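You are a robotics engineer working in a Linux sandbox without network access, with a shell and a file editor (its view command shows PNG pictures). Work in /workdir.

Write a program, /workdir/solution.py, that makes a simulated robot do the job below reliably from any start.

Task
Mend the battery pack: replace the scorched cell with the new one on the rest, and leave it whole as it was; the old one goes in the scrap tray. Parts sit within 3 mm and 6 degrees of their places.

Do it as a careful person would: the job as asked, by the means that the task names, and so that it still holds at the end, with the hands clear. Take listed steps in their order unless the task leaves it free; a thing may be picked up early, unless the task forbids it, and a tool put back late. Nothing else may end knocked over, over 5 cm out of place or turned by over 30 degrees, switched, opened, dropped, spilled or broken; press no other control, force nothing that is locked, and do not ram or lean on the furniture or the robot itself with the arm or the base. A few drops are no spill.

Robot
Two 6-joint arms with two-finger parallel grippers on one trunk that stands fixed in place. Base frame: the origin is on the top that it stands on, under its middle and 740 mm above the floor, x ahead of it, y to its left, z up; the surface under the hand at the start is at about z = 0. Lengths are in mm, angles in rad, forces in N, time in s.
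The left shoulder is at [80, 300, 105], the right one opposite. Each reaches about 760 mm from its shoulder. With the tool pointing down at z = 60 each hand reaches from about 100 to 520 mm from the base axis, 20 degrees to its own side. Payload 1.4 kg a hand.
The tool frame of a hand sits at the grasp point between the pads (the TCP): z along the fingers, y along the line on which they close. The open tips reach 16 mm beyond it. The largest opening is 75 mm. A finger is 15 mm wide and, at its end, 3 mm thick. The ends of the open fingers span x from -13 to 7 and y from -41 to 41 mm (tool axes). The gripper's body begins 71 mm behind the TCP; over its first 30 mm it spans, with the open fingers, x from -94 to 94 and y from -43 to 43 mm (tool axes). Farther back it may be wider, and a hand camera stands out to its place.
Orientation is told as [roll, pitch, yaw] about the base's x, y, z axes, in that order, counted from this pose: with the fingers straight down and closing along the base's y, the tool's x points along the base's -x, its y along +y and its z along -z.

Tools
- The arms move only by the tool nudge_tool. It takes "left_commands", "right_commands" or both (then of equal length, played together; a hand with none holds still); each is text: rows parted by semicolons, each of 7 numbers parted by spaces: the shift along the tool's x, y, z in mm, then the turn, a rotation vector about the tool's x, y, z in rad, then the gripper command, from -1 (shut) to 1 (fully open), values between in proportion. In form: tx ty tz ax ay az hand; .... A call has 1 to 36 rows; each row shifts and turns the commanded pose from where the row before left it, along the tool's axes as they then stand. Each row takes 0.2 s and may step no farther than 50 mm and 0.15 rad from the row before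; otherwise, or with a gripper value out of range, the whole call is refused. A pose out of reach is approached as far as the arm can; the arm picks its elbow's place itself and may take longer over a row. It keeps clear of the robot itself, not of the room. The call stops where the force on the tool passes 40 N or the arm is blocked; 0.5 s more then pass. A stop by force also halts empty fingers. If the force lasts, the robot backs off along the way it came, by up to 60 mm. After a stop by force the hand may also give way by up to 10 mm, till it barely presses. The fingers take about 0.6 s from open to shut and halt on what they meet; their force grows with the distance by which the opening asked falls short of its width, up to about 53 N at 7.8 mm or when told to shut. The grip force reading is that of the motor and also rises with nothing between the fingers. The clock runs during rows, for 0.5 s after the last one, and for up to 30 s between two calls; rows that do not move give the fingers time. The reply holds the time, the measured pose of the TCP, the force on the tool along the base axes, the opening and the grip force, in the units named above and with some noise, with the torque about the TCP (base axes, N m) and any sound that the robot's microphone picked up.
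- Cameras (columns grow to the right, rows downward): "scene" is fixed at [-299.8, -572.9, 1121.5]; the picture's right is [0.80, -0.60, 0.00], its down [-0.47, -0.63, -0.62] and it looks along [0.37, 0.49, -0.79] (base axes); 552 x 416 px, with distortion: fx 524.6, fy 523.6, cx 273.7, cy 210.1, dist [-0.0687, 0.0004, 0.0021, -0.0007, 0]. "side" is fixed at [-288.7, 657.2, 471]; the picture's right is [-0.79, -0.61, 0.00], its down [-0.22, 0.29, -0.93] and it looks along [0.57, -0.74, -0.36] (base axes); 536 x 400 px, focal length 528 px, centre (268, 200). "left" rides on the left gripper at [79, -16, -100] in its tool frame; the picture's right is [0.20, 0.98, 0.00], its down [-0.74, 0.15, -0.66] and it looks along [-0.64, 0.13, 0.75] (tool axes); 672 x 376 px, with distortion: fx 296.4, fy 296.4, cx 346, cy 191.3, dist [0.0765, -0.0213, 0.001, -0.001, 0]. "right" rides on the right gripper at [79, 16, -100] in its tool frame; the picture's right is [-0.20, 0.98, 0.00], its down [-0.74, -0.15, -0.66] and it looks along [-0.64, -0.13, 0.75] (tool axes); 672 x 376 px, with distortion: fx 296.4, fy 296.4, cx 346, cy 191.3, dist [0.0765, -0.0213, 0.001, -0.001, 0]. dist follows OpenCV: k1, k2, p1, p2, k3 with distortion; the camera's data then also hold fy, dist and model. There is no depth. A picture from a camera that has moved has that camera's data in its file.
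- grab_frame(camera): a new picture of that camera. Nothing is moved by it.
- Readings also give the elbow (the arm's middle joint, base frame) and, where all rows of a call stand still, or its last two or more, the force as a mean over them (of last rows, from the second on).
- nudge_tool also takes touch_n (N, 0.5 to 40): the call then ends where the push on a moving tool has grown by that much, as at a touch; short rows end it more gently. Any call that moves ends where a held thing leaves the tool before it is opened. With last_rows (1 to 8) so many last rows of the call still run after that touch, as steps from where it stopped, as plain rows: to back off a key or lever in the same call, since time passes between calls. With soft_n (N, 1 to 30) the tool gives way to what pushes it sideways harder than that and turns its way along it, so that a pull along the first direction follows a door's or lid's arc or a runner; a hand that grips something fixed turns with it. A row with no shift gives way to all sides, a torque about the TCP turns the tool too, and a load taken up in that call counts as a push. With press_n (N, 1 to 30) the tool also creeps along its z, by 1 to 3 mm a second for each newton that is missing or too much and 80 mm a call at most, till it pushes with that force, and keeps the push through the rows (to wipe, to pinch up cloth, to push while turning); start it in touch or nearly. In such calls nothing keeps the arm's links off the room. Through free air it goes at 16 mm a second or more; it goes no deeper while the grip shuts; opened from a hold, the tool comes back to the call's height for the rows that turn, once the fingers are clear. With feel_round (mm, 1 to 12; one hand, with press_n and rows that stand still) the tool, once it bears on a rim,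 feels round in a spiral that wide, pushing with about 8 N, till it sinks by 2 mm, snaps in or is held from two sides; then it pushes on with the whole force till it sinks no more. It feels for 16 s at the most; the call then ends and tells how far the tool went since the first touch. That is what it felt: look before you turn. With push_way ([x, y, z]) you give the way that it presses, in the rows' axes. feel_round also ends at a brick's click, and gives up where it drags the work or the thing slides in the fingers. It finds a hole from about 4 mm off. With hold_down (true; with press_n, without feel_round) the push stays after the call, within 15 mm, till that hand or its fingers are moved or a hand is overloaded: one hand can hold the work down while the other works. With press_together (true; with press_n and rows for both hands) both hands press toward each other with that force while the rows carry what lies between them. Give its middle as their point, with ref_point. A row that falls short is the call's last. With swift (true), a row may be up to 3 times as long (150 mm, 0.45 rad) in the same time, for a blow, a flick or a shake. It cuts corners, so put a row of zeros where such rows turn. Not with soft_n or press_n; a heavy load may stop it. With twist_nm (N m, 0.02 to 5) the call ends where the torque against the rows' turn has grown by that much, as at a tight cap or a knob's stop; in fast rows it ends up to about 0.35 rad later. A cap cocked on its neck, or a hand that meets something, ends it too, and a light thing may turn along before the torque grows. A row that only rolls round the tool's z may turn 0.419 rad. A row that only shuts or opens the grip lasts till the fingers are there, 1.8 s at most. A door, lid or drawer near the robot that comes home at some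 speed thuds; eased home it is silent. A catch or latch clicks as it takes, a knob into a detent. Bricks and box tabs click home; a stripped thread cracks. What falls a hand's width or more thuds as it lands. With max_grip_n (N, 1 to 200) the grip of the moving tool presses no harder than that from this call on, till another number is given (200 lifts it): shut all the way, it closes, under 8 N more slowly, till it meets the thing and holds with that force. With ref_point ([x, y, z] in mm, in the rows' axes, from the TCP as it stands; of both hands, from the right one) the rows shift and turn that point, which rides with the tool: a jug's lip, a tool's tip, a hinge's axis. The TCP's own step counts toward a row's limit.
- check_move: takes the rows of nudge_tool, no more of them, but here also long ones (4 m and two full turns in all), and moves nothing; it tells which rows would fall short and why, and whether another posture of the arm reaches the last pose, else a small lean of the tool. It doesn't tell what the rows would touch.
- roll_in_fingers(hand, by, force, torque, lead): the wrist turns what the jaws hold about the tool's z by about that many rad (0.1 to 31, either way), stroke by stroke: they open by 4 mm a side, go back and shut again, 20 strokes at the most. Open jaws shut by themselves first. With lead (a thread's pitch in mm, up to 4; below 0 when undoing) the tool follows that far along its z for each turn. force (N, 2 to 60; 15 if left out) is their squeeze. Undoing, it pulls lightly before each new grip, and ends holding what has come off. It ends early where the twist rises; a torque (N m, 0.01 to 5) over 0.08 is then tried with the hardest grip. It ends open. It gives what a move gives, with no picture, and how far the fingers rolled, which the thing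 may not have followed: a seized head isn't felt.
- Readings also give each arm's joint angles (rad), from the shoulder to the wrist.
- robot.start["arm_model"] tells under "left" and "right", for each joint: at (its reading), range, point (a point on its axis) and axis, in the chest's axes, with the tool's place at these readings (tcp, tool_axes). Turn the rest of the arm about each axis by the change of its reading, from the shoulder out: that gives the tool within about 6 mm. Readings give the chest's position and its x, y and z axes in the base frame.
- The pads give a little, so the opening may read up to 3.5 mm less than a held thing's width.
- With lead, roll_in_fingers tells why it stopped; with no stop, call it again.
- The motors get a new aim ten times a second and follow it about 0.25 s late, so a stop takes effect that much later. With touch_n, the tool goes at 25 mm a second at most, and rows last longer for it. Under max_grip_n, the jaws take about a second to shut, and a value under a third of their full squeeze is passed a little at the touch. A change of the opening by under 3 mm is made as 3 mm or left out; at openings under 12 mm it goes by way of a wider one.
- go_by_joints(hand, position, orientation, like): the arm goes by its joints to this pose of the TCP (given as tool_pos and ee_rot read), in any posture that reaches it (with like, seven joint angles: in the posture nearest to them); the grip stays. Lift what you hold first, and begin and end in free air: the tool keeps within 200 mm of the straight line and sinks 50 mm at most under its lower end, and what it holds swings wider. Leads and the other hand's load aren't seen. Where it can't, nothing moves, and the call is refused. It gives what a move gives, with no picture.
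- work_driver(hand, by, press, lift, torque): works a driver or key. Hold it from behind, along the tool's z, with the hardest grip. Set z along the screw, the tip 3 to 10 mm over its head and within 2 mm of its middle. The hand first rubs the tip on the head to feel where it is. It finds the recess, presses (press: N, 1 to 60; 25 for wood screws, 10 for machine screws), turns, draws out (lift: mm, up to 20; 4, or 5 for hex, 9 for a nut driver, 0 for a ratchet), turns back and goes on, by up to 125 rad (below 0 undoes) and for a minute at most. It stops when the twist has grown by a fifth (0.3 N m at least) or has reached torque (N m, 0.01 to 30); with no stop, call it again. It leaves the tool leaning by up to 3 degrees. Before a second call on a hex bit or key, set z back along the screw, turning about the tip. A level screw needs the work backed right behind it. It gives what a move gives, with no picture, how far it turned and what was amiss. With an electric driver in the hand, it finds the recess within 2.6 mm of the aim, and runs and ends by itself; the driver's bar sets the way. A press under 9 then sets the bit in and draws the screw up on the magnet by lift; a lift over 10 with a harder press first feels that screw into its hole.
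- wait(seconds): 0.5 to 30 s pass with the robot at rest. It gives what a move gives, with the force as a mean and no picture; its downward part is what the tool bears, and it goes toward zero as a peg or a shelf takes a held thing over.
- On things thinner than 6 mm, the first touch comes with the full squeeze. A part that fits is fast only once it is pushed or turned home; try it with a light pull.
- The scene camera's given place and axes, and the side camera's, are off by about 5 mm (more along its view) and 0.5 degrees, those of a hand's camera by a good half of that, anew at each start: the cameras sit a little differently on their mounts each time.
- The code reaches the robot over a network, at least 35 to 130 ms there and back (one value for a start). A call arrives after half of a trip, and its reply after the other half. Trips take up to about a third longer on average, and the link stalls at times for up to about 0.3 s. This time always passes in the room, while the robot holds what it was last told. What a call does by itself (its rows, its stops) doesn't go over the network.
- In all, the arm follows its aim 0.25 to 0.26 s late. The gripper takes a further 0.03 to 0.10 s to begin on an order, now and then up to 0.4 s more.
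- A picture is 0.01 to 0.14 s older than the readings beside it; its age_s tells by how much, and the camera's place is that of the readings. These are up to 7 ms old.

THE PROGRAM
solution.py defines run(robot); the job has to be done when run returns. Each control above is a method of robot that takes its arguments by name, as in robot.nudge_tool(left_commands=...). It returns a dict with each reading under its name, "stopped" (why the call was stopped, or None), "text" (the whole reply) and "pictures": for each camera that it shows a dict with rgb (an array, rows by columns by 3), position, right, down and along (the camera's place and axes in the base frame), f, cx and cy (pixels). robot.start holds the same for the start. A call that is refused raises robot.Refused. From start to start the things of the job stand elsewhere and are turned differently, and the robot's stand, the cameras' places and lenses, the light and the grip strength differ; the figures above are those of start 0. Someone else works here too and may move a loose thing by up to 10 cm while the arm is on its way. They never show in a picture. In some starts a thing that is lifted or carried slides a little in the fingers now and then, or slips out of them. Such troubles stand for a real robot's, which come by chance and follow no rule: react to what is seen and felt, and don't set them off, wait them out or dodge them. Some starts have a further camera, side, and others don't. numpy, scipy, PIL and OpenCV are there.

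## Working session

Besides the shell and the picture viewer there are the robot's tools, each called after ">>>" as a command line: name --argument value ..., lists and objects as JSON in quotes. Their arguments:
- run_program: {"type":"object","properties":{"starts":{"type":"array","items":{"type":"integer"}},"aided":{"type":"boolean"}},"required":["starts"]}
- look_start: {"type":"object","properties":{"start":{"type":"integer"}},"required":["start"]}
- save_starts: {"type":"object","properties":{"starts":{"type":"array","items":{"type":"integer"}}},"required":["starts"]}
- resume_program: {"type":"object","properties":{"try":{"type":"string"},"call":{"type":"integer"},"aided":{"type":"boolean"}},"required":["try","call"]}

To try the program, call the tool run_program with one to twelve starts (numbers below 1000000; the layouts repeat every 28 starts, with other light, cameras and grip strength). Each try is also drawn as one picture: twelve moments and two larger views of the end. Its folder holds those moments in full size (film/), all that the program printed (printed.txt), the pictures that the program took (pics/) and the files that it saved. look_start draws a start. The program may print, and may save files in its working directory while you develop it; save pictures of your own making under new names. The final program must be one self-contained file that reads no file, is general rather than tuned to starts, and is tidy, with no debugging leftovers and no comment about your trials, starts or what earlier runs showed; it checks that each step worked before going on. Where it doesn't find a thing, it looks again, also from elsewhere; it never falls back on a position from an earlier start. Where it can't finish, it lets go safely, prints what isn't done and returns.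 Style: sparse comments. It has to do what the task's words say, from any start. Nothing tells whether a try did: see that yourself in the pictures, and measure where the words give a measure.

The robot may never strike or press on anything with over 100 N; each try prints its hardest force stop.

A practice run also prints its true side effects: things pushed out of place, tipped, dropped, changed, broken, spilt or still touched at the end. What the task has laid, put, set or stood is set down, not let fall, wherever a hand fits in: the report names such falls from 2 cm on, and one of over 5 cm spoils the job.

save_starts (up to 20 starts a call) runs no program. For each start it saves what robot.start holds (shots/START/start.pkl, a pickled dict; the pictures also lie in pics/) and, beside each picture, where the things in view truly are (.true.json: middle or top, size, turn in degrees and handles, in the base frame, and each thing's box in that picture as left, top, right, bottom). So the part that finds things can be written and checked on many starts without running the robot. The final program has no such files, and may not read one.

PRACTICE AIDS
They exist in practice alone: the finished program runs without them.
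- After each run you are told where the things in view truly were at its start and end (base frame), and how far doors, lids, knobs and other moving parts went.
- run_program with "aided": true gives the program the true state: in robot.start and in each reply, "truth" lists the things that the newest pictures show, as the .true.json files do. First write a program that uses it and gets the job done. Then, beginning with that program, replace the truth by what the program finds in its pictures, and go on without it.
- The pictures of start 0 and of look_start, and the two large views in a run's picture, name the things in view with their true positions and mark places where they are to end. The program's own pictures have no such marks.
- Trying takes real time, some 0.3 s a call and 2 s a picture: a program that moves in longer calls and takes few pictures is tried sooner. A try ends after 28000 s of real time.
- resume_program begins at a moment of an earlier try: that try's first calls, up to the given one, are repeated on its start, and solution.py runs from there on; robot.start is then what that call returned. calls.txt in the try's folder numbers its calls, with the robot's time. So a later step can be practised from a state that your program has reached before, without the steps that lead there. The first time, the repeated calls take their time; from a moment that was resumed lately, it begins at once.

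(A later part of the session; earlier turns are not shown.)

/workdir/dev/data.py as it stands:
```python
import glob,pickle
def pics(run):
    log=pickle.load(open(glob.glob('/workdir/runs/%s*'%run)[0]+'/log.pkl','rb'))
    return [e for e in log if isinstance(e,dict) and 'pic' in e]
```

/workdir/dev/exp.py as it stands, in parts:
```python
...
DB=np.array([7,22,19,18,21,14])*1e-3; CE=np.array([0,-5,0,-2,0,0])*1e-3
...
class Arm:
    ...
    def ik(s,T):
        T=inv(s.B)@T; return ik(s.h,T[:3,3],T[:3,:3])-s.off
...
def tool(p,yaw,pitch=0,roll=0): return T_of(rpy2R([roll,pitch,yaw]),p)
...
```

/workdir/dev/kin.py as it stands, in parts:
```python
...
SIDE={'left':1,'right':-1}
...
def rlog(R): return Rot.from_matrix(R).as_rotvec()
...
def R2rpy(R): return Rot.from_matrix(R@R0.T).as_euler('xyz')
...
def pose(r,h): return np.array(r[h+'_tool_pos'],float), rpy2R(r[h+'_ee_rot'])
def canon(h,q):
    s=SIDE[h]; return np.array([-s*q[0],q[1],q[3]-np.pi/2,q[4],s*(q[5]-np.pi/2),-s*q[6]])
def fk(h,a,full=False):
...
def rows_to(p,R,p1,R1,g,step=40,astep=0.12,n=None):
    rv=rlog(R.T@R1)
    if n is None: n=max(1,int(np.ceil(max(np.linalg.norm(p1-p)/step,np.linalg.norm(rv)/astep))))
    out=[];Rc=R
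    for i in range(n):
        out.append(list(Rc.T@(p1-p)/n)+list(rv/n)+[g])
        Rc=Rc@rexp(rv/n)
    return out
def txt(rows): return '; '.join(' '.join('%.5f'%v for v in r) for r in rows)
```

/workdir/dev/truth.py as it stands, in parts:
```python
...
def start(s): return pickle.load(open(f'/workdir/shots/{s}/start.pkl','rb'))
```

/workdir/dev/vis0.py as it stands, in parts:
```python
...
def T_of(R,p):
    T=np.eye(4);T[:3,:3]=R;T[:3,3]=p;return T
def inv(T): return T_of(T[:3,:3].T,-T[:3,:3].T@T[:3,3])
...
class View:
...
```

```bash
cd /workdir; python3 - <<'E'
import pickle,numpy as np
np.set_printoptions(precision=1,suppress=True,linewidth=220,formatter={'float':lambda v:'%6.1f'%v})
for s in (1,24):
    o=pickle.load(open('runs/022_start%d/steps.pkl'%s,'rb'))
    print('start',s,'  cols: step of read (mrad) left | cmd-read left | step right')
    prev=None
    for i,(tag,d,q) in enumerate(o):
        q=np.array(q)*1e3
        if prev is not None and (s==1 or i%2==0 or True): print('%-5s'%tag,q[0]-prev[0],d*1e3-q[0],q[1]-prev[1]) if s==1 or i<26 else None
        prev=q
E
```

```text
start 1   cols: step of read (mrad) left | cmd-read left | step right
rest  [   0.1    0.7   -0.3    1.5    0.5    2.1] [   3.6   16.6   21.7   12.0   19.5   10.3] [   0.4    0.6    3.8   -0.4    0.3    2.4]
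rest  [   0.2   -0.5    0.6   -0.2    0.0    0.2] [   3.4   17.1   21.0   12.2   19.5   10.2] [   0.1   -0.3    0.4   -0.1    0.0    0.1]
up    [   0.1   -0.4    4.5   -1.0    0.3    0.0] [   4.3   18.5   17.6   14.2   20.2   11.1] [  -0.3    1.0    2.2   -0.2    3.0   -0.3]
up    [   0.2    0.9    5.5    0.4    1.0    2.1] [   5.2   18.6   13.0   14.8   20.2   10.1] [  -0.3   -0.8    1.1   -0.3    2.0   -0.3]
up    [  -0.4   -1.2    1.3   -0.6    4.9   -0.4] [   6.6   20.7   12.7   16.3   16.3   11.5] [   0.3   -0.5    4.4    1.0    2.1    0.3]
up    [   3.8   -0.0    0.4   -0.4   -1.5    3.7] [   3.8   21.8   13.3   17.7   18.8    8.7] [  -0.2    1.7   -1.3    2.6    2.0   -0.2]
up    [   0.7    1.5    0.9    1.6    0.4   -0.4] [   4.1   21.2   13.5   17.1   19.4   10.1] [   0.6   -0.8    4.0    0.7    0.1    0.6]
up    [  -1.3    6.4    2.5    1.0    1.9   -0.4] [   6.4   15.8   12.0   17.1   18.5   11.5] [   1.4    0.1    0.6    0.1    0.5    3.3]
up    [   1.2    0.7   -0.7    1.9    0.4    1.1] [   6.2   16.1   13.7   16.2   19.1   11.4] [   0.2   -0.2    1.5   -0.4    3.0    0.2]
up    [   0.1    0.3   -0.5    0.1    0.0    0.1] [   7.1   16.8   15.1   17.1   20.1   12.3] [   0.2    2.4    1.1    3.4    0.3    1.2]
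up    [   2.7   -1.4    5.5   -1.2    0.7    2.6] [   5.4   19.2   10.6   19.3   20.4   10.7] [   0.3    1.3   -0.8    1.4    0.1    0.3]
up    [   0.5    0.2    0.5    1.0    3.3    0.5] [   5.9   20.1   11.1   19.3   18.1   11.2] [   2.1   -0.6    4.4   -1.0    0.7    4.1]
up    [   0.1    1.5   -1.0    1.4    0.2    0.0] [   6.9   19.6   13.0   18.9   18.9   12.2] [  -0.7    0.2    2.9    0.8    4.1    0.3]
up    [  -0.5    2.3    0.3    2.2    2.4   -0.6] [   8.4   18.3   13.7   17.7   17.5   13.8] [   1.8   -1.7    3.9   -1.3   -1.5    2.8]
up    [   1.3    0.7    1.0    0.2    0.4    1.3] [   8.1   18.6   13.7   18.5   18.0   13.5] [  -0.1    2.3    1.9    1.8    0.1   -0.1]
up    [   3.5   -0.1    0.5   -0.6    0.6    3.4] [   5.6   19.7   14.2   20.1   18.5   11.1] [   0.3   -0.5    1.1   -0.6    0.1    0.3]
back  [  -2.2   -0.6   -2.0    0.9   -2.6   -2.2] [  -0.6   -6.1   -6.6   -2.4   -4.2   -3.6] [  -1.0    0.3   -1.2   -1.1   -0.2   -1.0]
down  [  -0.5    0.3   -0.4    0.1   -0.1   -0.5] [  -0.5   -7.9   -7.6   -3.8   -5.5   -4.0] [   1.1   -1.5    0.9   -1.4   -1.8    1.1]
down  [   1.9   -1.4    1.2   -1.6   -2.2   -0.1] [  -2.9   -8.1  -10.1   -3.5   -4.8   -4.9] [  -2.5    0.1   -0.9   -0.2    1.7   -1.4]
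down  [  -3.6    0.1   -0.9    0.6    1.9   -0.6] [   0.2   -9.7  -10.5   -5.4   -8.1   -5.3] [  -0.6    0.3   -0.9    0.6   -0.1   -0.5]
down  [  -1.2    0.1   -0.6    0.5   -0.2   -1.2] [   1.0  -11.3  -11.3   -7.2   -9.4   -5.0] [  -2.0    0.0   -4.0   -0.0   -0.2   -1.0]
down  [   1.7   -0.2   -0.5   -0.2   -1.7    2.7] [  -1.2  -12.6  -12.1   -8.3   -9.2   -8.7] [   3.0   -0.5   -0.1   -1.4   -2.2   -1.0]
down  [  -2.0   -0.4   -0.3    0.8   -0.3   -2.0] [   0.3  -13.8  -13.2  -10.3  -10.4   -7.7] [   0.1    1.2   -5.2    0.9    0.3    2.0]
down  [   1.7   -2.2    1.6   -2.4   -0.4   -0.2] [  -2.0  -13.1  -16.1   -9.2  -11.5   -8.5] [  -0.3   -1.2    1.0   -1.8   -0.1   -0.3]
down  [  -1.7    1.1   -1.6    1.5   -0.0   -0.7] [  -0.7  -15.8  -15.8  -12.0  -13.0   -8.7] [  -1.8    0.8   -0.6   -0.1    0.0    0.2]
down  [  -0.4   -0.7   -0.6   -0.7   -0.3   -0.3] [  -0.8  -16.6  -16.5  -12.6  -14.2   -9.3] [   2.3   -1.3    0.6   -1.3   -0.3   -1.7]
down  [   0.8    1.4   -2.3    0.9    0.1    0.8] [  -2.1  -19.5  -15.5  -14.7  -15.8  -11.2] [  -1.1   -0.0   -0.4    0.5   -0.2   -1.1]
down  [  -0.9   -0.8   -1.7    0.5   -0.4   -0.9] [  -1.7  -20.3  -15.1  -16.6  -16.9  -11.2] [   0.3    0.6   -1.2   -0.3   -0.4   -2.7]
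down  [   0.8   -0.4   -1.7   -0.8   -0.5   -1.1] [  -3.0  -21.4  -14.8  -17.0  -17.9  -11.1] [  -1.7    0.4   -3.9   -0.3    1.4   -3.6]
down  [  -0.1    0.9   -3.6    0.7   -0.2   -0.1] [  -3.4  -23.8  -12.6  -19.0  -19.1  -12.0] [  -1.4   -0.7   -4.4    0.1    0.1    0.6]
down  [  -0.2    0.5   -0.6    0.2   -0.0   -0.2] [  -3.7  -25.8  -13.2  -20.4  -20.6  -12.8] [   1.8   -0.4    0.2   -1.8   -4.0   -0.2]
down  [  -0.8   -2.3    0.6   -2.0   -2.0   -3.7] [  -3.4  -25.0  -15.2  -19.7  -20.1  -10.1] [  -0.8   -0.2   -0.6    0.7    0.2    1.2]
down  [   0.1    0.6   -4.8    1.3   -1.3    0.2] [  -4.0  -27.2  -11.7  -22.2  -20.3  -11.3] [  -0.3    0.0   -0.8   -0.2   -1.1   -0.3]
down  [  -0.0   -0.9    0.0   -4.0   -1.5    0.1] [  -4.5  -27.8  -13.1  -19.5  -20.3  -12.3] [  -0.3    0.5   -1.1    0.6   -0.0   -0.3]
down  [  -0.6    0.7   -2.1   -0.6   -0.3   -0.6] [  -4.4  -30.1  -12.4  -20.1  -21.4  -12.7] [   0.0   -1.7   -0.3   -1.8   -1.9   -5.9]
down  [  -0.4   -2.2    2.5   -3.9   -4.4   -0.4] [  -4.5  -29.4  -16.2  -17.5  -18.5  -13.3] [  -0.1   -0.5   -1.7    0.1   -0.7    1.9]
down  [   0.5    0.6   -3.1   -0.6   -0.2    0.5] [  -5.4  -31.6  -14.5  -18.2  -19.7  -14.8] [  -0.3   -5.6    0.2   -2.6    0.1    0.7]
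down3 [  -0.1   -0.9   -1.1    0.4   -4.2   -0.1] [  -8.3  -33.7  -16.3  -21.6  -18.5  -17.6] [  -1.1   -5.2   -1.0   -4.8   -5.2   -1.1]
down3 [  -0.3   -1.3   -4.3   -3.9   -6.0   -0.2] [ -10.9  -35.4  -15.1  -20.7  -15.6  -20.4] [   0.3   -3.4    0.4   -2.8   -1.4   -3.6]
down3 [  -6.0   -4.2   -1.6   -5.1    0.3   -5.8] [  -7.9  -34.2  -16.4  -18.6  -18.8  -17.6] [  -2.4   -0.8   -2.8   -2.2   -4.7   -6.4]
down3 [  -1.3   -3.5   -1.6   -3.6   -3.9   -1.2] [  -9.6  -33.7  -17.8  -18.0  -17.9  -19.3] [  -3.3    0.5   -7.2   -0.3   -2.0   -0.3]
down3 [  -4.8   -3.1   -2.6   -2.2   -1.2   -4.7] [  -7.8  -33.6  -18.2  -18.9  -19.7  -17.6] [  -2.3   -2.5   -2.5   -1.0   -5.3   -3.3]
down3 [  -0.2   -1.6   -4.8   -0.3   -4.8   -2.1] [ -10.6  -35.1  -16.5  -21.6  -17.9  -18.5] [  -6.4   -2.7   -1.8   -6.3   -2.6   -8.4]
down3 [  -5.2   -1.5   -3.5   -1.8   -1.1   -6.1] [  -8.4  -36.5  -16.0  -22.8  -19.9  -15.4] [  -2.5   -0.5   -9.6   -0.9   -1.8   -0.5]
down3 [  -3.7   -9.2    0.5   -7.0   -4.6   -5.6] [  -7.7  -30.3  -19.5  -18.8  -18.3  -12.8] [  -1.7  -12.2    0.9   -4.7   -3.0   -5.8]
down3 [   0.3   -3.7   -1.3   -1.7   -4.6   -1.7] [ -11.0  -29.7  -21.1  -20.1  -16.7  -14.1] [  -1.6   -5.8    0.9   -7.2   -5.7    0.4]
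down3 [  -2.9    1.6   -7.3   -2.1   -3.6   -0.8] [ -11.1  -34.2  -16.9  -21.0  -16.1  -16.2] [  -3.1   -0.4   -4.3   -4.3    0.2   -1.1]
back  [   2.5   -0.6    3.6   -0.2    3.2    0.5] [  -5.2   -7.2    2.4    0.8    5.9    0.0] [   0.6    0.6   -3.3    4.7    2.0    0.6]
up    [  -1.5    0.3    0.5    1.1    2.2    0.4] [  -3.0   -5.3    3.8    1.5    5.8    1.0] [   0.5   -0.4    0.9   -0.5    0.0    0.5]
up    [   0.8    0.4   -0.5    0.1    0.0    0.8] [  -3.1   -3.5    6.2    3.2    7.9    1.6] [   0.0    1.0   -0.9    1.9   -0.0    0.0]
up    [  -0.6   -0.8    1.4   -0.7   -0.0   -0.6] [  -1.7   -0.6    6.6    5.6   10.0    3.7] [  -0.4   -0.7    0.9   -0.2   -0.0   -0.4]
up    [   2.3    0.2   -0.2    0.0    0.0    0.3] [  -3.3    1.5    8.8    7.4   12.1    4.8] [   1.6    0.2    0.5   -0.7   -0.0   -0.4]
up    [   1.2    0.0    1.0   -0.1    0.1    1.2] [  -3.8    3.6    9.7    9.2   14.1    5.0] [   1.9    0.1    3.0   -0.1    0.0    2.9]
up    [  -0.6    1.3   -1.3    2.0    0.1   -0.6] [  -2.5    4.5   12.9    9.1   16.1    7.0] [  -1.8    1.2   -1.2    2.0    1.8   -2.8]
up    [   0.7    0.1    0.2   -0.4    0.0    0.7] [  -2.5    6.6   14.5   11.2   18.1    7.7] [   0.6   -1.2    2.0   -0.8    0.0    0.6]
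up    [   0.5    0.4    0.1    0.5    0.0   -0.5] [  -2.3    8.4   16.3   12.5   20.2    9.6] [   0.6    0.4    4.2    0.3   -0.1    0.6]
up    [   0.2    0.3    0.3    0.3    2.3    3.2] [  -1.9   10.3   18.0   14.1   20.0    7.8] [   0.7    0.9    2.6    2.4   -0.0    2.7]
up    [   0.4   -0.6    6.3   -1.8    1.3    0.4] [  -1.5   13.1   13.6   17.7   20.8    8.8] [   1.0    6.6    0.5    5.9    0.8    1.0]
up    [  -0.0    0.1    3.6    1.2    2.4   -0.0] [  -0.8   15.2   11.9   18.3   20.5   10.2] [   0.4   -0.8    1.8   -1.1    0.0    0.4]
up    [   0.5    0.5    1.4    0.7    5.4    2.5] [  -0.6   16.9   12.4   19.4   17.2    9.2] [  -1.0    0.5    4.1    1.3    2.1    3.0]
up    [  -0.2    4.0    1.6    5.3    1.8   -0.3] [   0.3   15.1   12.7   15.9   17.5   10.8] [  -0.1    0.8    4.4   -0.1    3.9   -0.1]
up    [   1.4   -0.2    2.3    0.9   -0.6    1.4] [  -0.5   17.5   12.3   16.8   20.3   10.8] [   0.3   -2.0    6.8   -1.8    1.0    0.3]
up    [  -1.8    0.7    3.8    0.3    4.2   -1.8] [   2.0   19.0   10.4   18.3   18.2   14.0] [   0.5    7.5   -1.7    5.1    1.5    7.4]
up    [   0.8    1.9   -1.0    2.8    3.7    3.8] [   1.9   19.3   13.3   17.4   16.6   11.6] [   0.6   -1.3    1.5   -1.2    3.0   -0.4]
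start 24   cols: step of read (mrad) left | cmd-read left | step right
rest  [  -0.2    2.1    1.0    3.6    2.7    0.7] [   9.7   22.4   13.0   14.0   17.6   11.5] [   0.5    1.4   -1.3    1.9    0.1    0.5]
rest  [   0.3   -0.0    0.5   -0.4    0.0    0.3] [   9.5   22.4   12.6   14.4   17.6   11.2] [   0.1   -0.2    0.7   -0.5    0.0    0.1]
up    [   0.5   -0.2    0.7   -0.5    0.1    0.5] [   9.9   23.6   12.9   15.9   18.5   11.7] [   0.4   -0.1    6.6   -0.6    0.3    2.4]
up    [   1.1    1.1    3.8    1.1    0.7    1.0] [   9.9   23.5   10.1   15.8   18.8   11.7] [  -0.0    2.4    0.5    1.0    4.0   -0.0]
up    [   2.2   -0.3    1.5   -0.5    1.7    4.1] [   8.7   24.8    9.6   17.4   18.1    8.6] [   0.4    2.0    0.7    1.4    0.9   -0.6]
up    [   0.3    2.0   -1.0    2.9    1.4    0.3] [   9.3   23.7   11.6   15.5   17.7    9.3] [   2.0    0.8   -1.0    3.0    0.6    4.0]
up    [   1.4   -0.1    2.4   -0.3    0.1   -0.7] [   9.0   24.8   10.2   16.9   18.6   10.9] [   0.9    0.4    0.7    2.8   -0.6    2.8]
up    [   2.5    0.5   -0.3    0.5    1.7    4.5] [   7.4   25.3   11.5   17.3   17.8    7.4] [   4.0    0.6   -0.1   -0.7    0.3    1.9]
up    [   0.7    7.2    0.4    5.4    1.4    0.4] [   7.8   19.2   12.1   13.0   17.4    8.0] [   0.8    0.4    0.4    0.9    0.7    4.8]
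up    [   0.3   -0.0    0.4   -0.4    0.0    0.3] [   8.5   20.2   12.7   14.4   18.3    8.7] [   0.1   -1.5    1.8   -1.4    3.0    0.1]
up    [   3.8    0.8    0.5   -0.5    2.1   -0.2] [   5.7   20.3   13.2   15.9   17.3    9.9] [   0.8    1.8    2.9    1.3    0.2    0.8]
up    [   0.8    1.0    0.6    0.4    0.3    0.7] [   5.9   20.4   13.6   16.6   17.9   10.2] [   1.4   -0.4    0.9   -0.5   -0.1   -0.6]
up    [  -1.6    1.1   -1.2    1.9    2.3    0.4] [   8.5   20.2   15.9   15.7   16.7   10.8] [   0.5    1.2    2.5    1.2    0.2    0.5]
up    [   2.1   -2.3    6.7   -1.5    0.7    2.0] [   7.4   23.5   10.2   18.2   17.0    9.8] [  -0.5    1.6   -1.0    8.3    6.1   -0.5]
up    [   0.4    2.5    0.1    1.3    0.8    2.3] [   8.0   22.0   11.1   17.9   17.2    8.5] [   2.4    4.4    0.7   -0.1   -0.8    0.4]
up    [   0.9   -0.4    0.9   -0.5   -0.2   -1.1] [   8.2   23.4   11.2   19.4   18.4   10.7] [   1.8   -0.5    0.7   -0.2    0.1    0.8]
back  [   0.1    0.6   -2.9    0.8   -4.5   -1.9] [  -0.3   -3.6   -8.7   -3.0   -2.3   -4.3] [  -1.1   -1.1   -0.5   -1.3   -3.2   -1.1]
down  [  -1.5    0.4   -0.6    0.1    0.1    0.5] [   0.7   -5.6   -9.4   -4.4   -3.8   -5.7] [  -0.5   -0.6   -0.0    0.6   -0.1   -0.5]
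down  [  -0.8   -1.8    1.4   -1.8    1.7   -0.7] [   1.0   -5.4  -12.2   -3.9   -7.0   -6.0] [   0.0   -0.1   -0.2    0.4    0.0    0.0]
down  [  -1.2    0.1   -0.6    0.5   -0.2   -1.2] [   1.7   -7.0  -12.9   -5.7   -8.2   -5.8] [  -1.7   -0.9    0.5   -1.6   -0.1   -0.7]
down  [  -0.3    0.0   -0.4    0.4   -0.0   -0.3] [   1.5   -8.6  -13.8   -7.4   -9.7   -6.5] [   0.0    0.0    0.0    0.0    0.0    0.0]
down  [   1.0    0.0   -0.4   -0.4   -1.9    1.0] [   0.0  -10.2  -14.7   -8.2   -9.2   -8.4] [   0.4    0.8   -4.7    0.9    0.0    0.4]
down  [  -1.4    0.5   -1.6    1.0    0.1    0.6] [   1.0  -12.2  -14.5  -10.5  -10.8  -10.0] [  -2.1   -0.0   -1.5   -0.5   -0.0   -0.1]
down  [   1.2   -0.9   -0.5   -2.5   -0.5   -0.7] [  -0.8  -12.8  -15.2   -9.2  -11.7  -10.3] [   0.7   -0.1   -0.3    0.4    0.1    0.7]
down  [  -1.0    0.7   -1.4    0.8   -0.5   -2.9] [  -0.3  -15.1  -15.2  -11.3  -12.7   -8.4] [  -1.0    0.5   -1.1    0.6   -0.2   -0.9]
```

```bash
cd /workdir; cat > dev/f2.py <<'E'
import sys,glob; sys.path.insert(0,'dev')
from vis0 import *
from data import *
np.set_printoptions(precision=2,suppress=True,linewidth=200)
for run in ('004','012','018','020'):
  log=pickle.load(open(glob.glob('runs/%s*'%run)[0]+'/log.pkl','rb'))
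  for h in SIDE:
    E=[];C=[];Q=[];El=[]
    for e in log:
        if not isinstance(e,dict) or 'r' not in e or e['r'] is None: continue
        r=e['r']; a=canon(h,r[h+'_joint angles']); p,R,P,_,_=fk(h,a,True); p1,R1=pose(r,h)
        E.append(np.r_[p1-p,1e3*rlog(R1@R.T)]); Q.append(1e3*(ik(h,p1,R1)-a)); El.append(r[h+'_elbow']-P[2])
        if 'pic' in e and (e.get('cam')or e.get('h'))==h:
            M=inv(T_of(R,p))@View(e['pic']).T; M1=inv(T_of(R1,p1))@View(e['pic']).T
            C.append(np.r_[M[:3,3],1e3*rlog(M[:3,:3]),M1[:3,3],1e3*rlog(M1[:3,:3])])
    print(run,h,len(E),'pose-fk',np.mean(E,0),np.std(E,0),'q',np.std(Q,0),'elbow',np.std(El,0))
    if len(C)>4: print('   cam',np.mean(C,0)[:6],np.std(C,0))
E
python3 dev/f2.py; python3 - <<'E'
import pickle
s=pickle.load(open('/workdir/shots/1/start.pkl','rb')); print(s['text'][:900]); print(s['left_joint angles'],s['left_ee_rot'])
E
```

```text
004 left 65 pose-fk [ 0.19  0.03 -0.11 -0.18  0.13 -0.09] [0.28 0.19 0.24 0.75 0.51 0.78] q [0.59 1.08 0.95 0.73 0.62 0.73] elbow [0.4  0.38 0.29]
   cam [  78.17  -16.56 -100.13 -599.26 -487.24 1304.43] [0.33 0.41 0.18 1.05 0.99 0.6  0.33 0.37 0.17 1.02 0.82 0.87]
004 right 65 pose-fk [ 0.04  0.01  0.14  0.19 -0.27  0.13] [0.2  0.24 0.26 0.76 0.81 1.2 ] q [0.69 0.96 1.37 0.94 0.64 0.93] elbow [0.3  0.24 0.25]
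   cam [  79.24   16.91 -100.63 -515.96 -633.4  1689.75] [0.57 0.57 0.24 1.44 1.17 0.93 0.59 0.55 0.22 1.11 1.01 0.68]
012 left 37 pose-fk [ 0.   -0.05  0.13  0.13  0.69 -0.03] [0.14 0.14 0.17 0.62 1.22 1.14] q [0.61 0.78 1.1  1.05 0.7  0.91] elbow [0.18 0.24 0.3 ]
012 right 37 pose-fk [-0.01  0.05  0.09  0.46 -0.18 -0.47] [0.15 0.23 0.2  1.02 0.78 1.01] q [0.83 0.7  1.16 1.04 1.31 0.97] elbow [0.32 0.41 0.22]
   cam [  79.26   16.94 -100.94 -515.16 -633.95 1690.66] [0.59 0.47 0.3  1.89 2.38 1.68 0.58 0.34 0.29 2.97 2.74 1.61]
018 left 101 pose-fk [-0.14  0.    0.08 -0.21 -0.53  0.27] [0.17 0.15 0.18 1.   1.39 1.18] q [0.81 0.99 0.62 0.83 1.02 1.25] elbow [0.22 0.4  0.19]
018 right 101 pose-fk [ 0.07  0.05  0.13  0.35 -0.3  -0.08] [0.23 0.17 0.23 1.08 0.91 0.92] q [0.66 0.91 1.07 1.14 0.87 0.81] elbow [0.34 0.32 0.33]
   cam [  79.33   15.48 -100.67 -516.21 -631.01 1691.26] [0.1  0.11 0.21 0.86 0.82 0.49 0.13 0.13 0.13 0.85 0.59 0.62]
020 left 58 pose-fk [-0.01  0.02  0.14  0.57 -0.84  0.85] [0.16 0.16 0.14 1.12 1.48 1.26] q [0.81 1.28 0.96 1.11 0.82 1.75] elbow [0.36 0.35 0.41]
020 right 58 pose-fk [-0.05  0.08  0.    0.05  0.19  0.02] [0.24 0.17 0.22 0.94 1.03 1.03] q [0.63 0.92 1.24 1.2  0.96 0.87] elbow [0.37 0.32 0.25]
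   cam [  79.54   15.34 -100.36 -515.67 -631.38 1690.67] [0.2  0.14 0.12 0.58 0.59 0.79 0.14 0.1  0.18 0.61 1.   0.6 ]
t: 0.0
left_tool_pos: [399.1, 292.0, 119.3]
left_ee_rot: [-0.019, 0.002, 0.007]
left_force: [-0.4, 0.2, -0.5]
left_wrist_torque: [0.0, -0.02, -0.01]
left_gripper_width: 75.1
left_grasp_force: 0.1
left_joint angles: [0.01, 0.436, 0.0, 1.314, 1.393, 1.552, 0.019]
left_elbow: [192.0, 297.8, 344.0]
right_tool_pos: [398.5, -291.7, 125.7]
right_ee_rot: [0.023, 0.005, -0.005]
right_force: [0.1, 0.2, -0.3]
right_wrist_torque: [0.04, -0.01, 0.0]
right_gripper_width: 75.1
right_grasp_force: 0.1
right_joint angles: [0.01, 0.44, 0.0, 1.285, 1.421, 1.548, 0.017]
right_elbow: [192.1, -298.9, 344.2]
chest position: [-0.0, 0.1, 105.1]
chest axes: [[1.0, 0.0, 0.0], [0.0, 1.0, 0.0], [0.0, 0.0, 1.0]]
[0.01, 0.436, 0.0, 1.314, 1.393, 1.552, 0.019] [-0.019, 0.002, 0.007]
```

```bash
cd /workdir; cat > dev/e14.py <<'E'
def fused(r,h):
    a=canon(h,r[h+'_joint angles']); p,R,_,_,J=fk(h,a,True); p1,R1=pose(r,h)
    W=np.r_[[1/.15]*3,[1/.001]*3]; A=J*W[:,None]
    return a+np.linalg.solve(A.T@A+np.eye(6)/.0006**2,A.T@(W*np.r_[p1-p,rlog(R1@R.T)]))
def run(robot):
    out=[]
    A={h:Arm(robot,h) for h in SIDE}
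    base={}
    for h,a in A.items():
        T=tool([330,170*SIDE[h],60],-.5*SIDE[h]); a.r=robot.go_by_joints(hand=h,position=T[:3,3].tolist(),orientation=R2rpy(T[:3,:3]).tolist()); a.c=T[:3,3],T[:3,:3]; base[h]=ik(h,*a.c)
    def go(ds,tag):
        kw={}
        for h,a in A.items():
            rows=[]
            for d in ds:
                p1,R1=fk(h,base[h]+d); rows+=rows_to(*a.c,p1,R1,1,n=1); a.c=p1,R1
            kw[h+'_commands']=txt(rows)
        r=robot.nudge_tool(**kw)
        out.append((tag,d.copy(),[fused(r,h)-base[h] for h in A],r))
    S=np.array([1,1,-1,1,1,1.])
    for i in range(10):
        d=S*i*.001; b=d-S*(2*DB+.015)
        go([b,b,b,d,d],'fast')
    for i in range(10):
        d=S*i*.001; b=d-S*(2*DB+.015)
        go([b,b,b,d-S*.015,d-S*.01,d-S*.005,d,d],'slow')
    for i in range(10):
        d=S*i*.001; b=d-S*(2*DB+.015)
        go([b,b,b,d,d,d,d-S*DB],'fastc')
    for sg in (1,-1):
      for k in (1,1.1,1.2,1.3,1.4,1.5,1.6,1.8,2):
        c=np.mean(out[-1][2],0)+CE
        go([c,c+sg*S*DB*k,c,c],'p%.1f'%(sg*k))
    pickle.dump(out,open('steps.pkl','wb'))
E
cat dev/kin.py dev/exp.py dev/e14.py > solution.py
```

```text
(no output)
```

>>> run_program --starts '[1]'

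```text
start 1: the program ran to its end; ended at 85 s after 50 calls; force stops 0; side effects: none; picture: runs/023_start1/film.png
truly, at the start (base frame, mm): battery shell middle [221.0, -15.0, 8.0], turned -35.0 degrees; cell middle [72.0, 129.0, 9.0], turned 25.0 degrees; battery lid middle [217.0, -20.0, 15.0], turned -35.0 degrees; lid clip middle [132.0, 39.0, 15.0], turned -35.0 degrees; lid clip middle [303.0, -79.0, 15.0], turned -35.0 degrees; scrap tray top [286.0, -288.0, 4.0], turned -125.0 degrees; scrap tray middle [286.0, -288.0, 14.0], turned -125.0 degrees; rest middle [270.0, 260.0, 7.0], turned -90.0 degrees; leaflet middle [523.0, -34.0, 133.0], turned -89.0 degrees; orange keycap middle [231.0, 522.0, 12.0], turned -90.0 degrees; switch plate middle [350.0, 580.0, 16.0], turned -90.0 degrees; thumb nut middle [290.0, 580.0, 12.0], turned 0.0 degrees; keycap board middle [265.0, 580.0, 7.0], turned -90.0 degrees; red keycap middle [173.0, 522.0, 12.0], turned -90.0 degrees; purple keycap middle [231.0, 580.0, 12.0], turned -90.0 degrees; blue keycap middle [173.0, 580.0, 12.0], turned -90.0 degrees
truly, at the end (base frame, mm): battery shell middle [221.0, -15.0, 8.0], turned -35.0 degrees; cell middle [72.0, 129.0, 9.0], turned 25.0 degrees; battery lid middle [217.0, -20.0, 15.0], turned -35.0 degrees; lid clip middle [132.0, 39.0, 15.0], turned -35.0 degrees; lid clip middle [303.0, -79.0, 15.0], turned -35.0 degrees; scrap tray top [286.0, -288.0, 4.0], turned -125.0 degrees; rest middle [270.0, 260.0, 7.0], turned -90.0 degrees; scrap tray middle [286.0, -288.0, 14.0], turned -125.0 degrees; leaflet middle [523.0, -34.0, 133.0], turned -89.0 degrees; orange keycap middle [231.0, 522.0, 12.0], turned -90.0 degrees; red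 keycap middle [173.0, 522.0, 12.0], turned -90.0 degrees; switch plate middle [350.0, 580.0, 16.0], turned -90.0 degrees; thumb nut middle [290.0, 580.0, 12.0], turned 0.0 degrees; keycap board middle [265.0, 580.0, 7.0], turned -90.0 degrees; purple keycap middle [231.0, 580.0, 12.0], turned -90.0 degrees; blue keycap middle [173.0, 580.0, 12.0], turned -90.0 degrees
```

```bash
cd /workdir; python3 - <<'E'
import pickle,numpy as np
np.set_printoptions(precision=1,suppress=True,linewidth=220,formatter={'float':lambda v:'%5.1f'%v})
o=pickle.load(open('runs/023_start1/steps.pkl','rb'))
prev=None
for i,(tag,d,q,r) in enumerate(o):
    q=np.array(q)*1e3
    if tag[0]=='p': print('%-5s'%tag,q[0]-prev[0],q[1]-prev[1])
    else: print('%-5s'%tag,d*1e3-q[0],d*1e3-q[1])
    prev=q
E
```

```text
fast  [  7.4  23.9 -19.9  15.7  17.9  13.6] [  3.5  21.3 -17.1  18.6  24.5   9.4]
fast  [  7.0  20.3 -16.9  13.5  20.1  12.8] [ 10.3  16.1 -13.0  15.0  21.6  14.5]
fast  [ 10.3  24.3 -27.4  22.6  19.5  17.2] [  5.5  17.2 -14.9  15.7  23.0   9.1]
fast  [  7.9  19.5 -22.9  21.8  20.8  17.0] [  8.6  19.2 -16.3  18.3  20.5  14.1]
fast  [ 11.0  18.9 -19.7  19.2  17.7  13.7] [  9.5  20.2 -20.3  18.2  25.1  13.4]
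fast  [  9.0  20.9 -28.3  22.3  19.1  14.8] [ 11.4  20.4 -18.4  18.3  19.5  14.3]
fast  [ 11.5  19.1 -17.8  17.7  18.1  15.6] [ 11.8  21.1 -18.1  15.9  25.1  13.2]
fast  [  7.8  19.4 -23.1  20.9  19.1  15.0] [ 13.2  26.1 -21.5  16.8  18.9  16.2]
fast  [  3.1  17.7 -19.4  23.8  19.7  10.9] [  9.4  21.7 -17.6  15.1  22.0  12.3]
fast  [  4.2  18.8 -22.0  22.8  23.2   9.9] [  5.7  20.8 -20.3  14.1  25.3   8.4]
slow  [ 10.3  20.8 -24.4  20.4  15.3  14.6] [  6.5  20.6 -21.6  18.8  19.6  11.4]
slow  [  5.0  22.0 -24.1  18.2  20.1  10.8] [  9.5  19.2 -15.9  14.7  22.1  10.4]
slow  [  4.0  20.6 -23.7  23.0  19.9   9.8] [  9.4  18.8 -16.8  11.7  19.2  14.9]
slow  [ 10.0  18.6 -19.7  19.0  18.6  17.0] [  9.6  18.2 -18.1  14.9  20.7  12.4]
slow  [  7.9  19.2 -23.8  20.8  17.9  17.2] [  5.6  24.1 -23.3  19.9  26.2  10.1]
slow  [  7.2  20.4 -21.9  18.7  15.9  11.6] [ 12.1  22.0 -26.0  22.1  17.8  16.3]
slow  [  4.6  16.1 -17.3  16.3  19.9   8.7] [ 11.0  19.4 -17.4  18.4  19.8  12.2]
slow  [  5.1  21.8 -24.3  23.0  20.4   8.1] [  8.5  21.8 -23.8  19.4  26.1  11.4]
slow  [  6.7  20.9 -21.5  19.8  19.0  10.7] [ 11.2  19.3 -15.6  13.5  20.6  12.5]
slow  [  2.7  21.1 -23.7  22.6  21.1  10.0] [  8.6  11.8 -14.7  15.9  19.7  15.1]
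fastc [ -1.1  -1.7  -1.1   0.6  -0.0   0.5] [  5.3  -3.4   0.2   2.6   4.8   2.0]
fastc [ -2.1  -2.3  -1.9   3.9   1.1   0.8] [  4.7   0.7  -8.5   7.0   4.7   1.7]
fastc [ -0.7  -3.0   4.7  -0.1   0.3   1.9] [  1.8  -1.1  -2.2   3.0   3.7  -0.5]
fastc [ -0.2   2.4  -3.9   0.6   0.9  -2.9] [  2.3  -2.1  -3.7   5.8   3.2  -1.7]
fastc [  0.3   0.5  -4.9   2.5  -1.2  -3.4] [  3.3  -4.5  -0.0   4.9   4.2  -0.7]
fastc [  1.8  -1.7   0.8   2.4   0.0   0.7] [  5.9  -6.0   3.9   1.0   3.3   0.1]
fastc [ -0.2  -1.4   4.1  -2.3   4.0  -3.3] [  2.6  -0.4  -5.2   5.4   2.0  -0.9]
fastc [ -1.2   2.0  -4.1   3.0   2.1   1.0] [  4.6  -0.2  -1.7   2.6   1.7   0.3]
fastc [  2.6  -0.7   2.8  -3.3  -2.4   0.7] [  2.3  -4.2  -3.9   5.4   4.2   0.0]
fastc [ -0.7   1.4   1.2  -0.4   2.1  -0.6] [  6.9  -4.4   0.1   7.6   1.9   4.4]
p1.0  [ -0.9  -0.3  -0.2  -0.3  -1.1  -0.1] [ -0.7  -0.1  -0.2  -0.5  -0.1   0.3]
p1.1  [ -0.2   0.1  -0.2  -0.2  -0.1  -0.1] [ -2.8   0.2  -0.1  -0.3   0.0  -0.2]
p1.2  [ -0.5  -0.8  -0.1   0.6  -0.2  -0.2] [ -0.3   0.0  -0.0  -0.0  -0.2  -0.1]
p1.3  [ -1.7   0.0  -0.1  -0.1   0.1   0.1] [  0.0  -0.1  -0.1   0.1  -0.0  -0.0]
p1.4  [  0.0  -0.3  -0.1  -0.0  -0.0   0.0] [ -0.2   0.4  -1.2   0.5   0.1   0.5]
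p1.5  [  0.2   0.1   0.2  -0.8   1.6   0.1] [  0.3  -0.4  -1.8   1.7  -0.1   1.5]
p1.6  [ -0.2   1.2  -0.8   0.8   2.0   1.6] [  0.1   0.1  -3.3   1.3   0.2   1.3]
p1.8  [ -0.9   1.3  -2.2  -0.3   1.3   3.1] [  1.4   5.9  -7.7   3.6   1.9   0.3]
p2.0  [  0.1   8.0  -9.7   4.0   3.6   0.0] [  1.5   5.0  -4.4   1.8   4.4   3.3]
p-1.0 [  1.0   0.1  -0.2  -0.1   0.1   0.3] [ -0.4   0.2  -0.6   1.1   0.7  -0.1]
p-1.1 [  0.0   0.0   0.0   0.0   0.0   0.0] [ -0.5  -0.1  -0.1   0.1  -0.1   0.1]
p-1.2 [ -0.4  -1.5   0.8  -1.6  -0.2  -0.2] [ -1.6   0.2   0.4   0.0   0.2  -1.8]
p-1.3 [ -0.6   0.4  -0.1  -0.4   0.1  -0.1] [ -0.5  -0.1   3.3  -1.0  -0.0  -1.3]
p-1.4 [  0.0   0.1   0.4   0.6  -1.9  -0.7] [  1.8   0.1   1.8  -1.7  -0.2  -1.4]
p-1.5 [ -0.4  -0.4  -0.1  -0.2  -1.9  -0.1] [ -1.7   0.0  -0.1  -0.1  -0.1  -0.5]
p-1.6 [ -2.0   0.1   2.7  -0.2   0.1  -2.0] [ -0.0  -0.7   3.5  -1.4  -0.0  -2.0]
p-1.8 [ -0.4   0.2   8.9  -3.4  -3.4  -2.2] [ -0.3  -1.4   7.0  -2.3  -3.3  -1.6]
p-2.0 [ -2.1  -0.6   5.0  -5.5  -2.0  -3.0] [  0.2  -5.3  12.4  -5.0  -2.4  -3.5]
```

```bash
mkdir -p /workdir/src; cd /workdir; cat > src/a_base.py <<'E'
"""Replaces the scorched cell of a battery pack, using both arms and their hand cameras."""
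import itertools

import cv2
import numpy as np
from scipy import ndimage
from scipy.spatial.transform import Rotation

X, Y, Z = 0, 1, 2


class Setback(Exception):
    """A step did not work, but may be tried again."""


# ---------------------------------------------------------------- geometry

def shift(x=0.0, y=0.0, z=0.0):
    T = np.eye(4)
    T[:3, 3] = x, y, z
    return T


def turn(axis, angle):
    T = np.eye(4)
    i, j = (axis + 1) % 3, (axis + 2) % 3
    T[i, i] = T[j, j] = np.cos(angle)
    T[j, i] = np.sin(angle)
    T[i, j] = -T[j, i]
    return T


def inverse(T):
    out = np.eye(4)
    out[:3, :3] = T[:3, :3].T
    out[:3, 3] = -T[:3, 3] @ T[:3, :3]
    return out


def apply(T, points):
    return np.asarray(points) @ T[:3, :3].T + T[:3, 3]


def twist(v):
    T = shift(*v[:3])
    T[:3, :3] = cv2.Rodrigues(np.array(v[3:], float))[0]
    return T


def offset(A, B):
    """The shift and rotation vector that lead from pose A to pose B, in A's axes."""
    D = inverse(A) @ B
    return np.r_[D[:3, 3], Rotation.from_matrix(D[:3, :3]).as_rotvec()]


def raised(T, height):
    return shift(z=height) @ T


def heading(T):
    return np.arctan2(T[1, 0], T[0, 0])


def norm(v):
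    return np.linalg.norm(v, axis=-1)


# ---------------------------------------------------------------- kinematics

DOWN = turn(Y, np.pi)
TO_TOOL = shift(166.3, 0, -44) @ turn(Y, np.pi / 2)
AXES = Z, Y, Y, Y, Z, X
LINKS = [shift(20), shift(z=264), shift(245, 0, 60), shift(74), shift()]
LOWER = np.array([-2.3, -1.53, -1.53, -1.53, -1.53, -2.05])
UPPER = np.array([2.3, 2.05, 1.48, 1.53, 1.53, 2.05])


def chain(side, q):
    """The frames of the six joints and of the tool."""
    frames = [shift(60, 300 * side, 105) @ turn(Z, q[0])]
    for link, axis, angle in zip(LINKS, AXES[1:], q[1:]):
        frames.append(frames[-1] @ link @ turn(axis, angle))
    return frames + [frames[-1] @ TO_TOOL]


def forward(side, q):
    return chain(side, q)[-1]


def jacobian(side, q, point=(0, 0, 0)):
    frames = chain(side, q)
    axes = np.array([F[:3, axis] for F, axis in zip(frames, AXES)])
    levers = apply(frames[-1], point) - [F[:3, 3] for F in frames[:6]]
    return np.vstack([np.cross(axes, levers).T, axes.T])


def backward(side, T):
    wrist = T @ inverse(TO_TOOL)
    w = wrist[:3, 3] - [60, 300 * side, 105]
    swing = np.arctan2(w[1], w[0])
    M = turn(Z, -swing) @ wrist
    pitch = np.arctan2(-M[2, 0], M[0, 0])
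    out, up = np.hypot(w[0], w[1]) - 20 - 74 * np.cos(pitch), w[2] + 74 * np.sin(pitch)
    reach = np.hypot(out, up)
    cosine = (264 ** 2 + reach ** 2 - 245 ** 2 - 60 ** 2) / (2 * 264 * reach)
    if abs(cosine) > 1:
        return None
    shoulder = np.arctan2(out, up) - np.arccos(cosine)
    forearm = np.arctan2(264 * np.cos(shoulder) - up, out - 264 * np.sin(shoulder)) + np.arctan2(60, 245)
    return np.array([swing, shoulder, forearm - shoulder, pitch - forearm,
                     np.arcsin(np.clip(M[1, 0], -1, 1)), np.arctan2(-M[1, 2], M[1, 1])])


def joint_room(q):
    return min((q - LOWER).min(), (UPPER - q).min())


E
cat > dev/f3.py <<'E'
exec(open('src/a_base.py').read())
import pickle,sys
sys.path.insert(0,'dev'); import kin
q=np.array([.3,.4,-.1,1.1,.2,-.5]); print(abs(forward(1,q)[:3,3]-kin.fk('left',q)[0]).max(),abs(forward(1,q)[:3,:3]-kin.fk('left',q)[1]).max(),backward(1,forward(1,q)))
np.set_printoptions(precision=2,suppress=True)
for s in (3,5,9,14,21):
    S=pickle.load(open('shots/%d/start.pkl'%s,'rb'))
    print(s,[(h,kin.canon(h,S[h+'_joint angles'])) for h in ('left','right')])
def mount(side):
    M=np.eye(4); M[:3,:3]=np.array([[.2025*side,.9793,0],[-.738,.1527*side,-.657],[-.6435,.1333*side,.7538]]).T; M[:3,3]=79.3,-16.2*side,-100.4; return M
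g=np.stack(np.meshgrid(np.arange(-50,850,5.),np.arange(-650,650,5.),indexing='ij'),-1); P=np.dstack([g,0*g[...,0]])
def cover(side,q):
    C=forward(side,q)@mount(side); c=apply(inverse(C),P); uv=c[...,:2]/np.maximum(c[...,2:],1e-3)*296+[346,191]
    u,v=uv[...,0],uv[...,1]; ok=(c[...,2]>0)&(u>15)&(u<657)&(v>5)&(v<370)
    ok&=~((abs(u-346)<(v-140)*.6)|((v>305)&(abs(u-346+30*side)<130)))
    res=296/norm(c)*(C[2,3]/norm(c))**.5
    print(side,q,'tcp',forward(side,q)[:3,3],'cam',C[:3,3]); return ok*res
ims=[]
for a1,a5,a6 in eval(sys.argv[1]):
    im=cover(1,np.array([a1,-.1,-.42,1.48,a5,a6])); ims.append(im)
ims.append(np.max(ims,0)); ims.append(np.maximum(ims[-1],ims[-1][:,::-1]))
out=[]
for im in ims:
    im=cv2.applyColorMap(np.clip(im*400,0,255).astype(np.uint8),cv2.COLORMAP_JET)
    im[::20]//=2; im[:,10::20]//=2; im[10]=255; im[:,130]=255; out.append(np.pad(im[::-1,::-1],((2,2),(2,2),(0,0))))
cv2.imwrite('v/a.png',np.hstack(out))
E
python3 dev/f3.py "[(-.25,0,0),(-.35,-.3,1.9),(-.8,0,0.6),(-.8,0.2,-1.9)]"
```

```text
0.0 5.551115123125783e-17 [ 0.3  0.4 -0.1  1.1  0.2 -0.5]
3 [('left', array([-0.17, -0.37,  0.38,  1.06, -0.05, -0.17])), ('right', array([ 0.01,  0.43, -0.28,  1.42,  0.02,  0.02]))]
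5 [('left', array([-0.01,  0.43, -0.22,  1.35, -0.02, -0.02])), ('right', array([0.2 , 0.07, 0.19, 1.32, 0.02, 0.18]))]
9 [('left', array([-0.17, -0.38,  0.38,  1.05, -0.06, -0.17])), ('right', array([ 0.01,  0.45, -0.29,  1.41,  0.02,  0.02]))]
14 [('left', array([-0.17, -0.17, -0.26,  1.5 , -0.05, -0.18])), ('right', array([ 0.01,  0.44, -0.28,  1.41,  0.02,  0.02]))]
21 [('left', array([-0.01,  0.44, -0.32,  1.44, -0.02, -0.02])), ('right', array([ 0.01, -0.17, -0.27,  1.5 ,  0.02,  0.02]))]
1 [-0.25 -0.1  -0.42  1.48  0.    0.  ] tcp [329.57 231.17 319.4 ] cam [206.83 245.79 356.17]
1 [-0.35 -0.1  -0.42  1.48 -0.3   1.9 ] tcp [365.57 178.49 348.8 ] cam [371.08 289.7  413.85]
1 [-0.8  -0.1  -0.42  1.48  0.    0.6 ] tcp [276.05 113.21 323.81] cam [215.88 220.23 363.27]
1 [-0.8  -0.1  -0.42  1.48  0.2  -1.9 ] tcp [283.48  58.75 348.73] cam [209.7    7.89 441.47]
```

View /workdir/v/a.png

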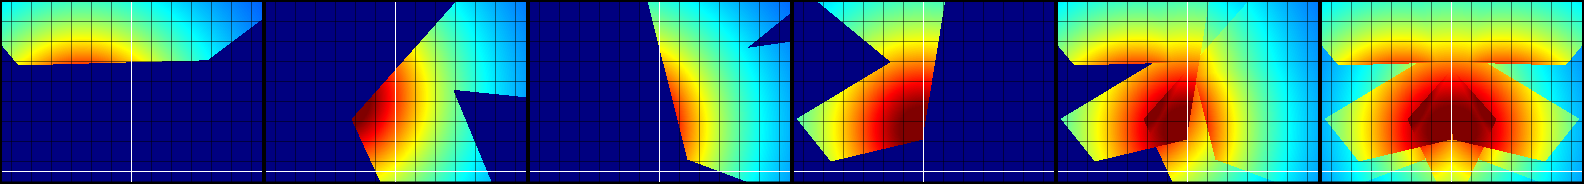

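```bash
cd /workdir; sed -i 's/a1,-.1,-.42,1.48/a1,-.25,-.27,1.48/' dev/f3.py; python3 dev/f3.py "[(-.65,-.15,1.95),(-.65,.25,1.0),(-.65,0,-1.0),(-.65,0.1,-1.9)]" | tail -4
```

```text
1 [-0.65 -0.25 -0.27  1.48 -0.15  1.95] tcp [301.14 136.23 343.61] cam [327.33 234.11 423.39]
1 [-0.65 -0.25 -0.27  1.48  0.25  1.  ] tcp [303.73 211.46 335.85] cam [234.9  303.15 394.9 ]
1 [-0.65 -0.25 -0.27  1.48  0.   -1.  ] tcp [241.26 115.7  324.11] cam [130.68 104.94 389.6 ]
1 [-0.65 -0.25 -0.27  1.48  0.1  -1.9 ] tcp [274.94 105.42 343.18] cam [211.12  54.09 442.8 ]
```

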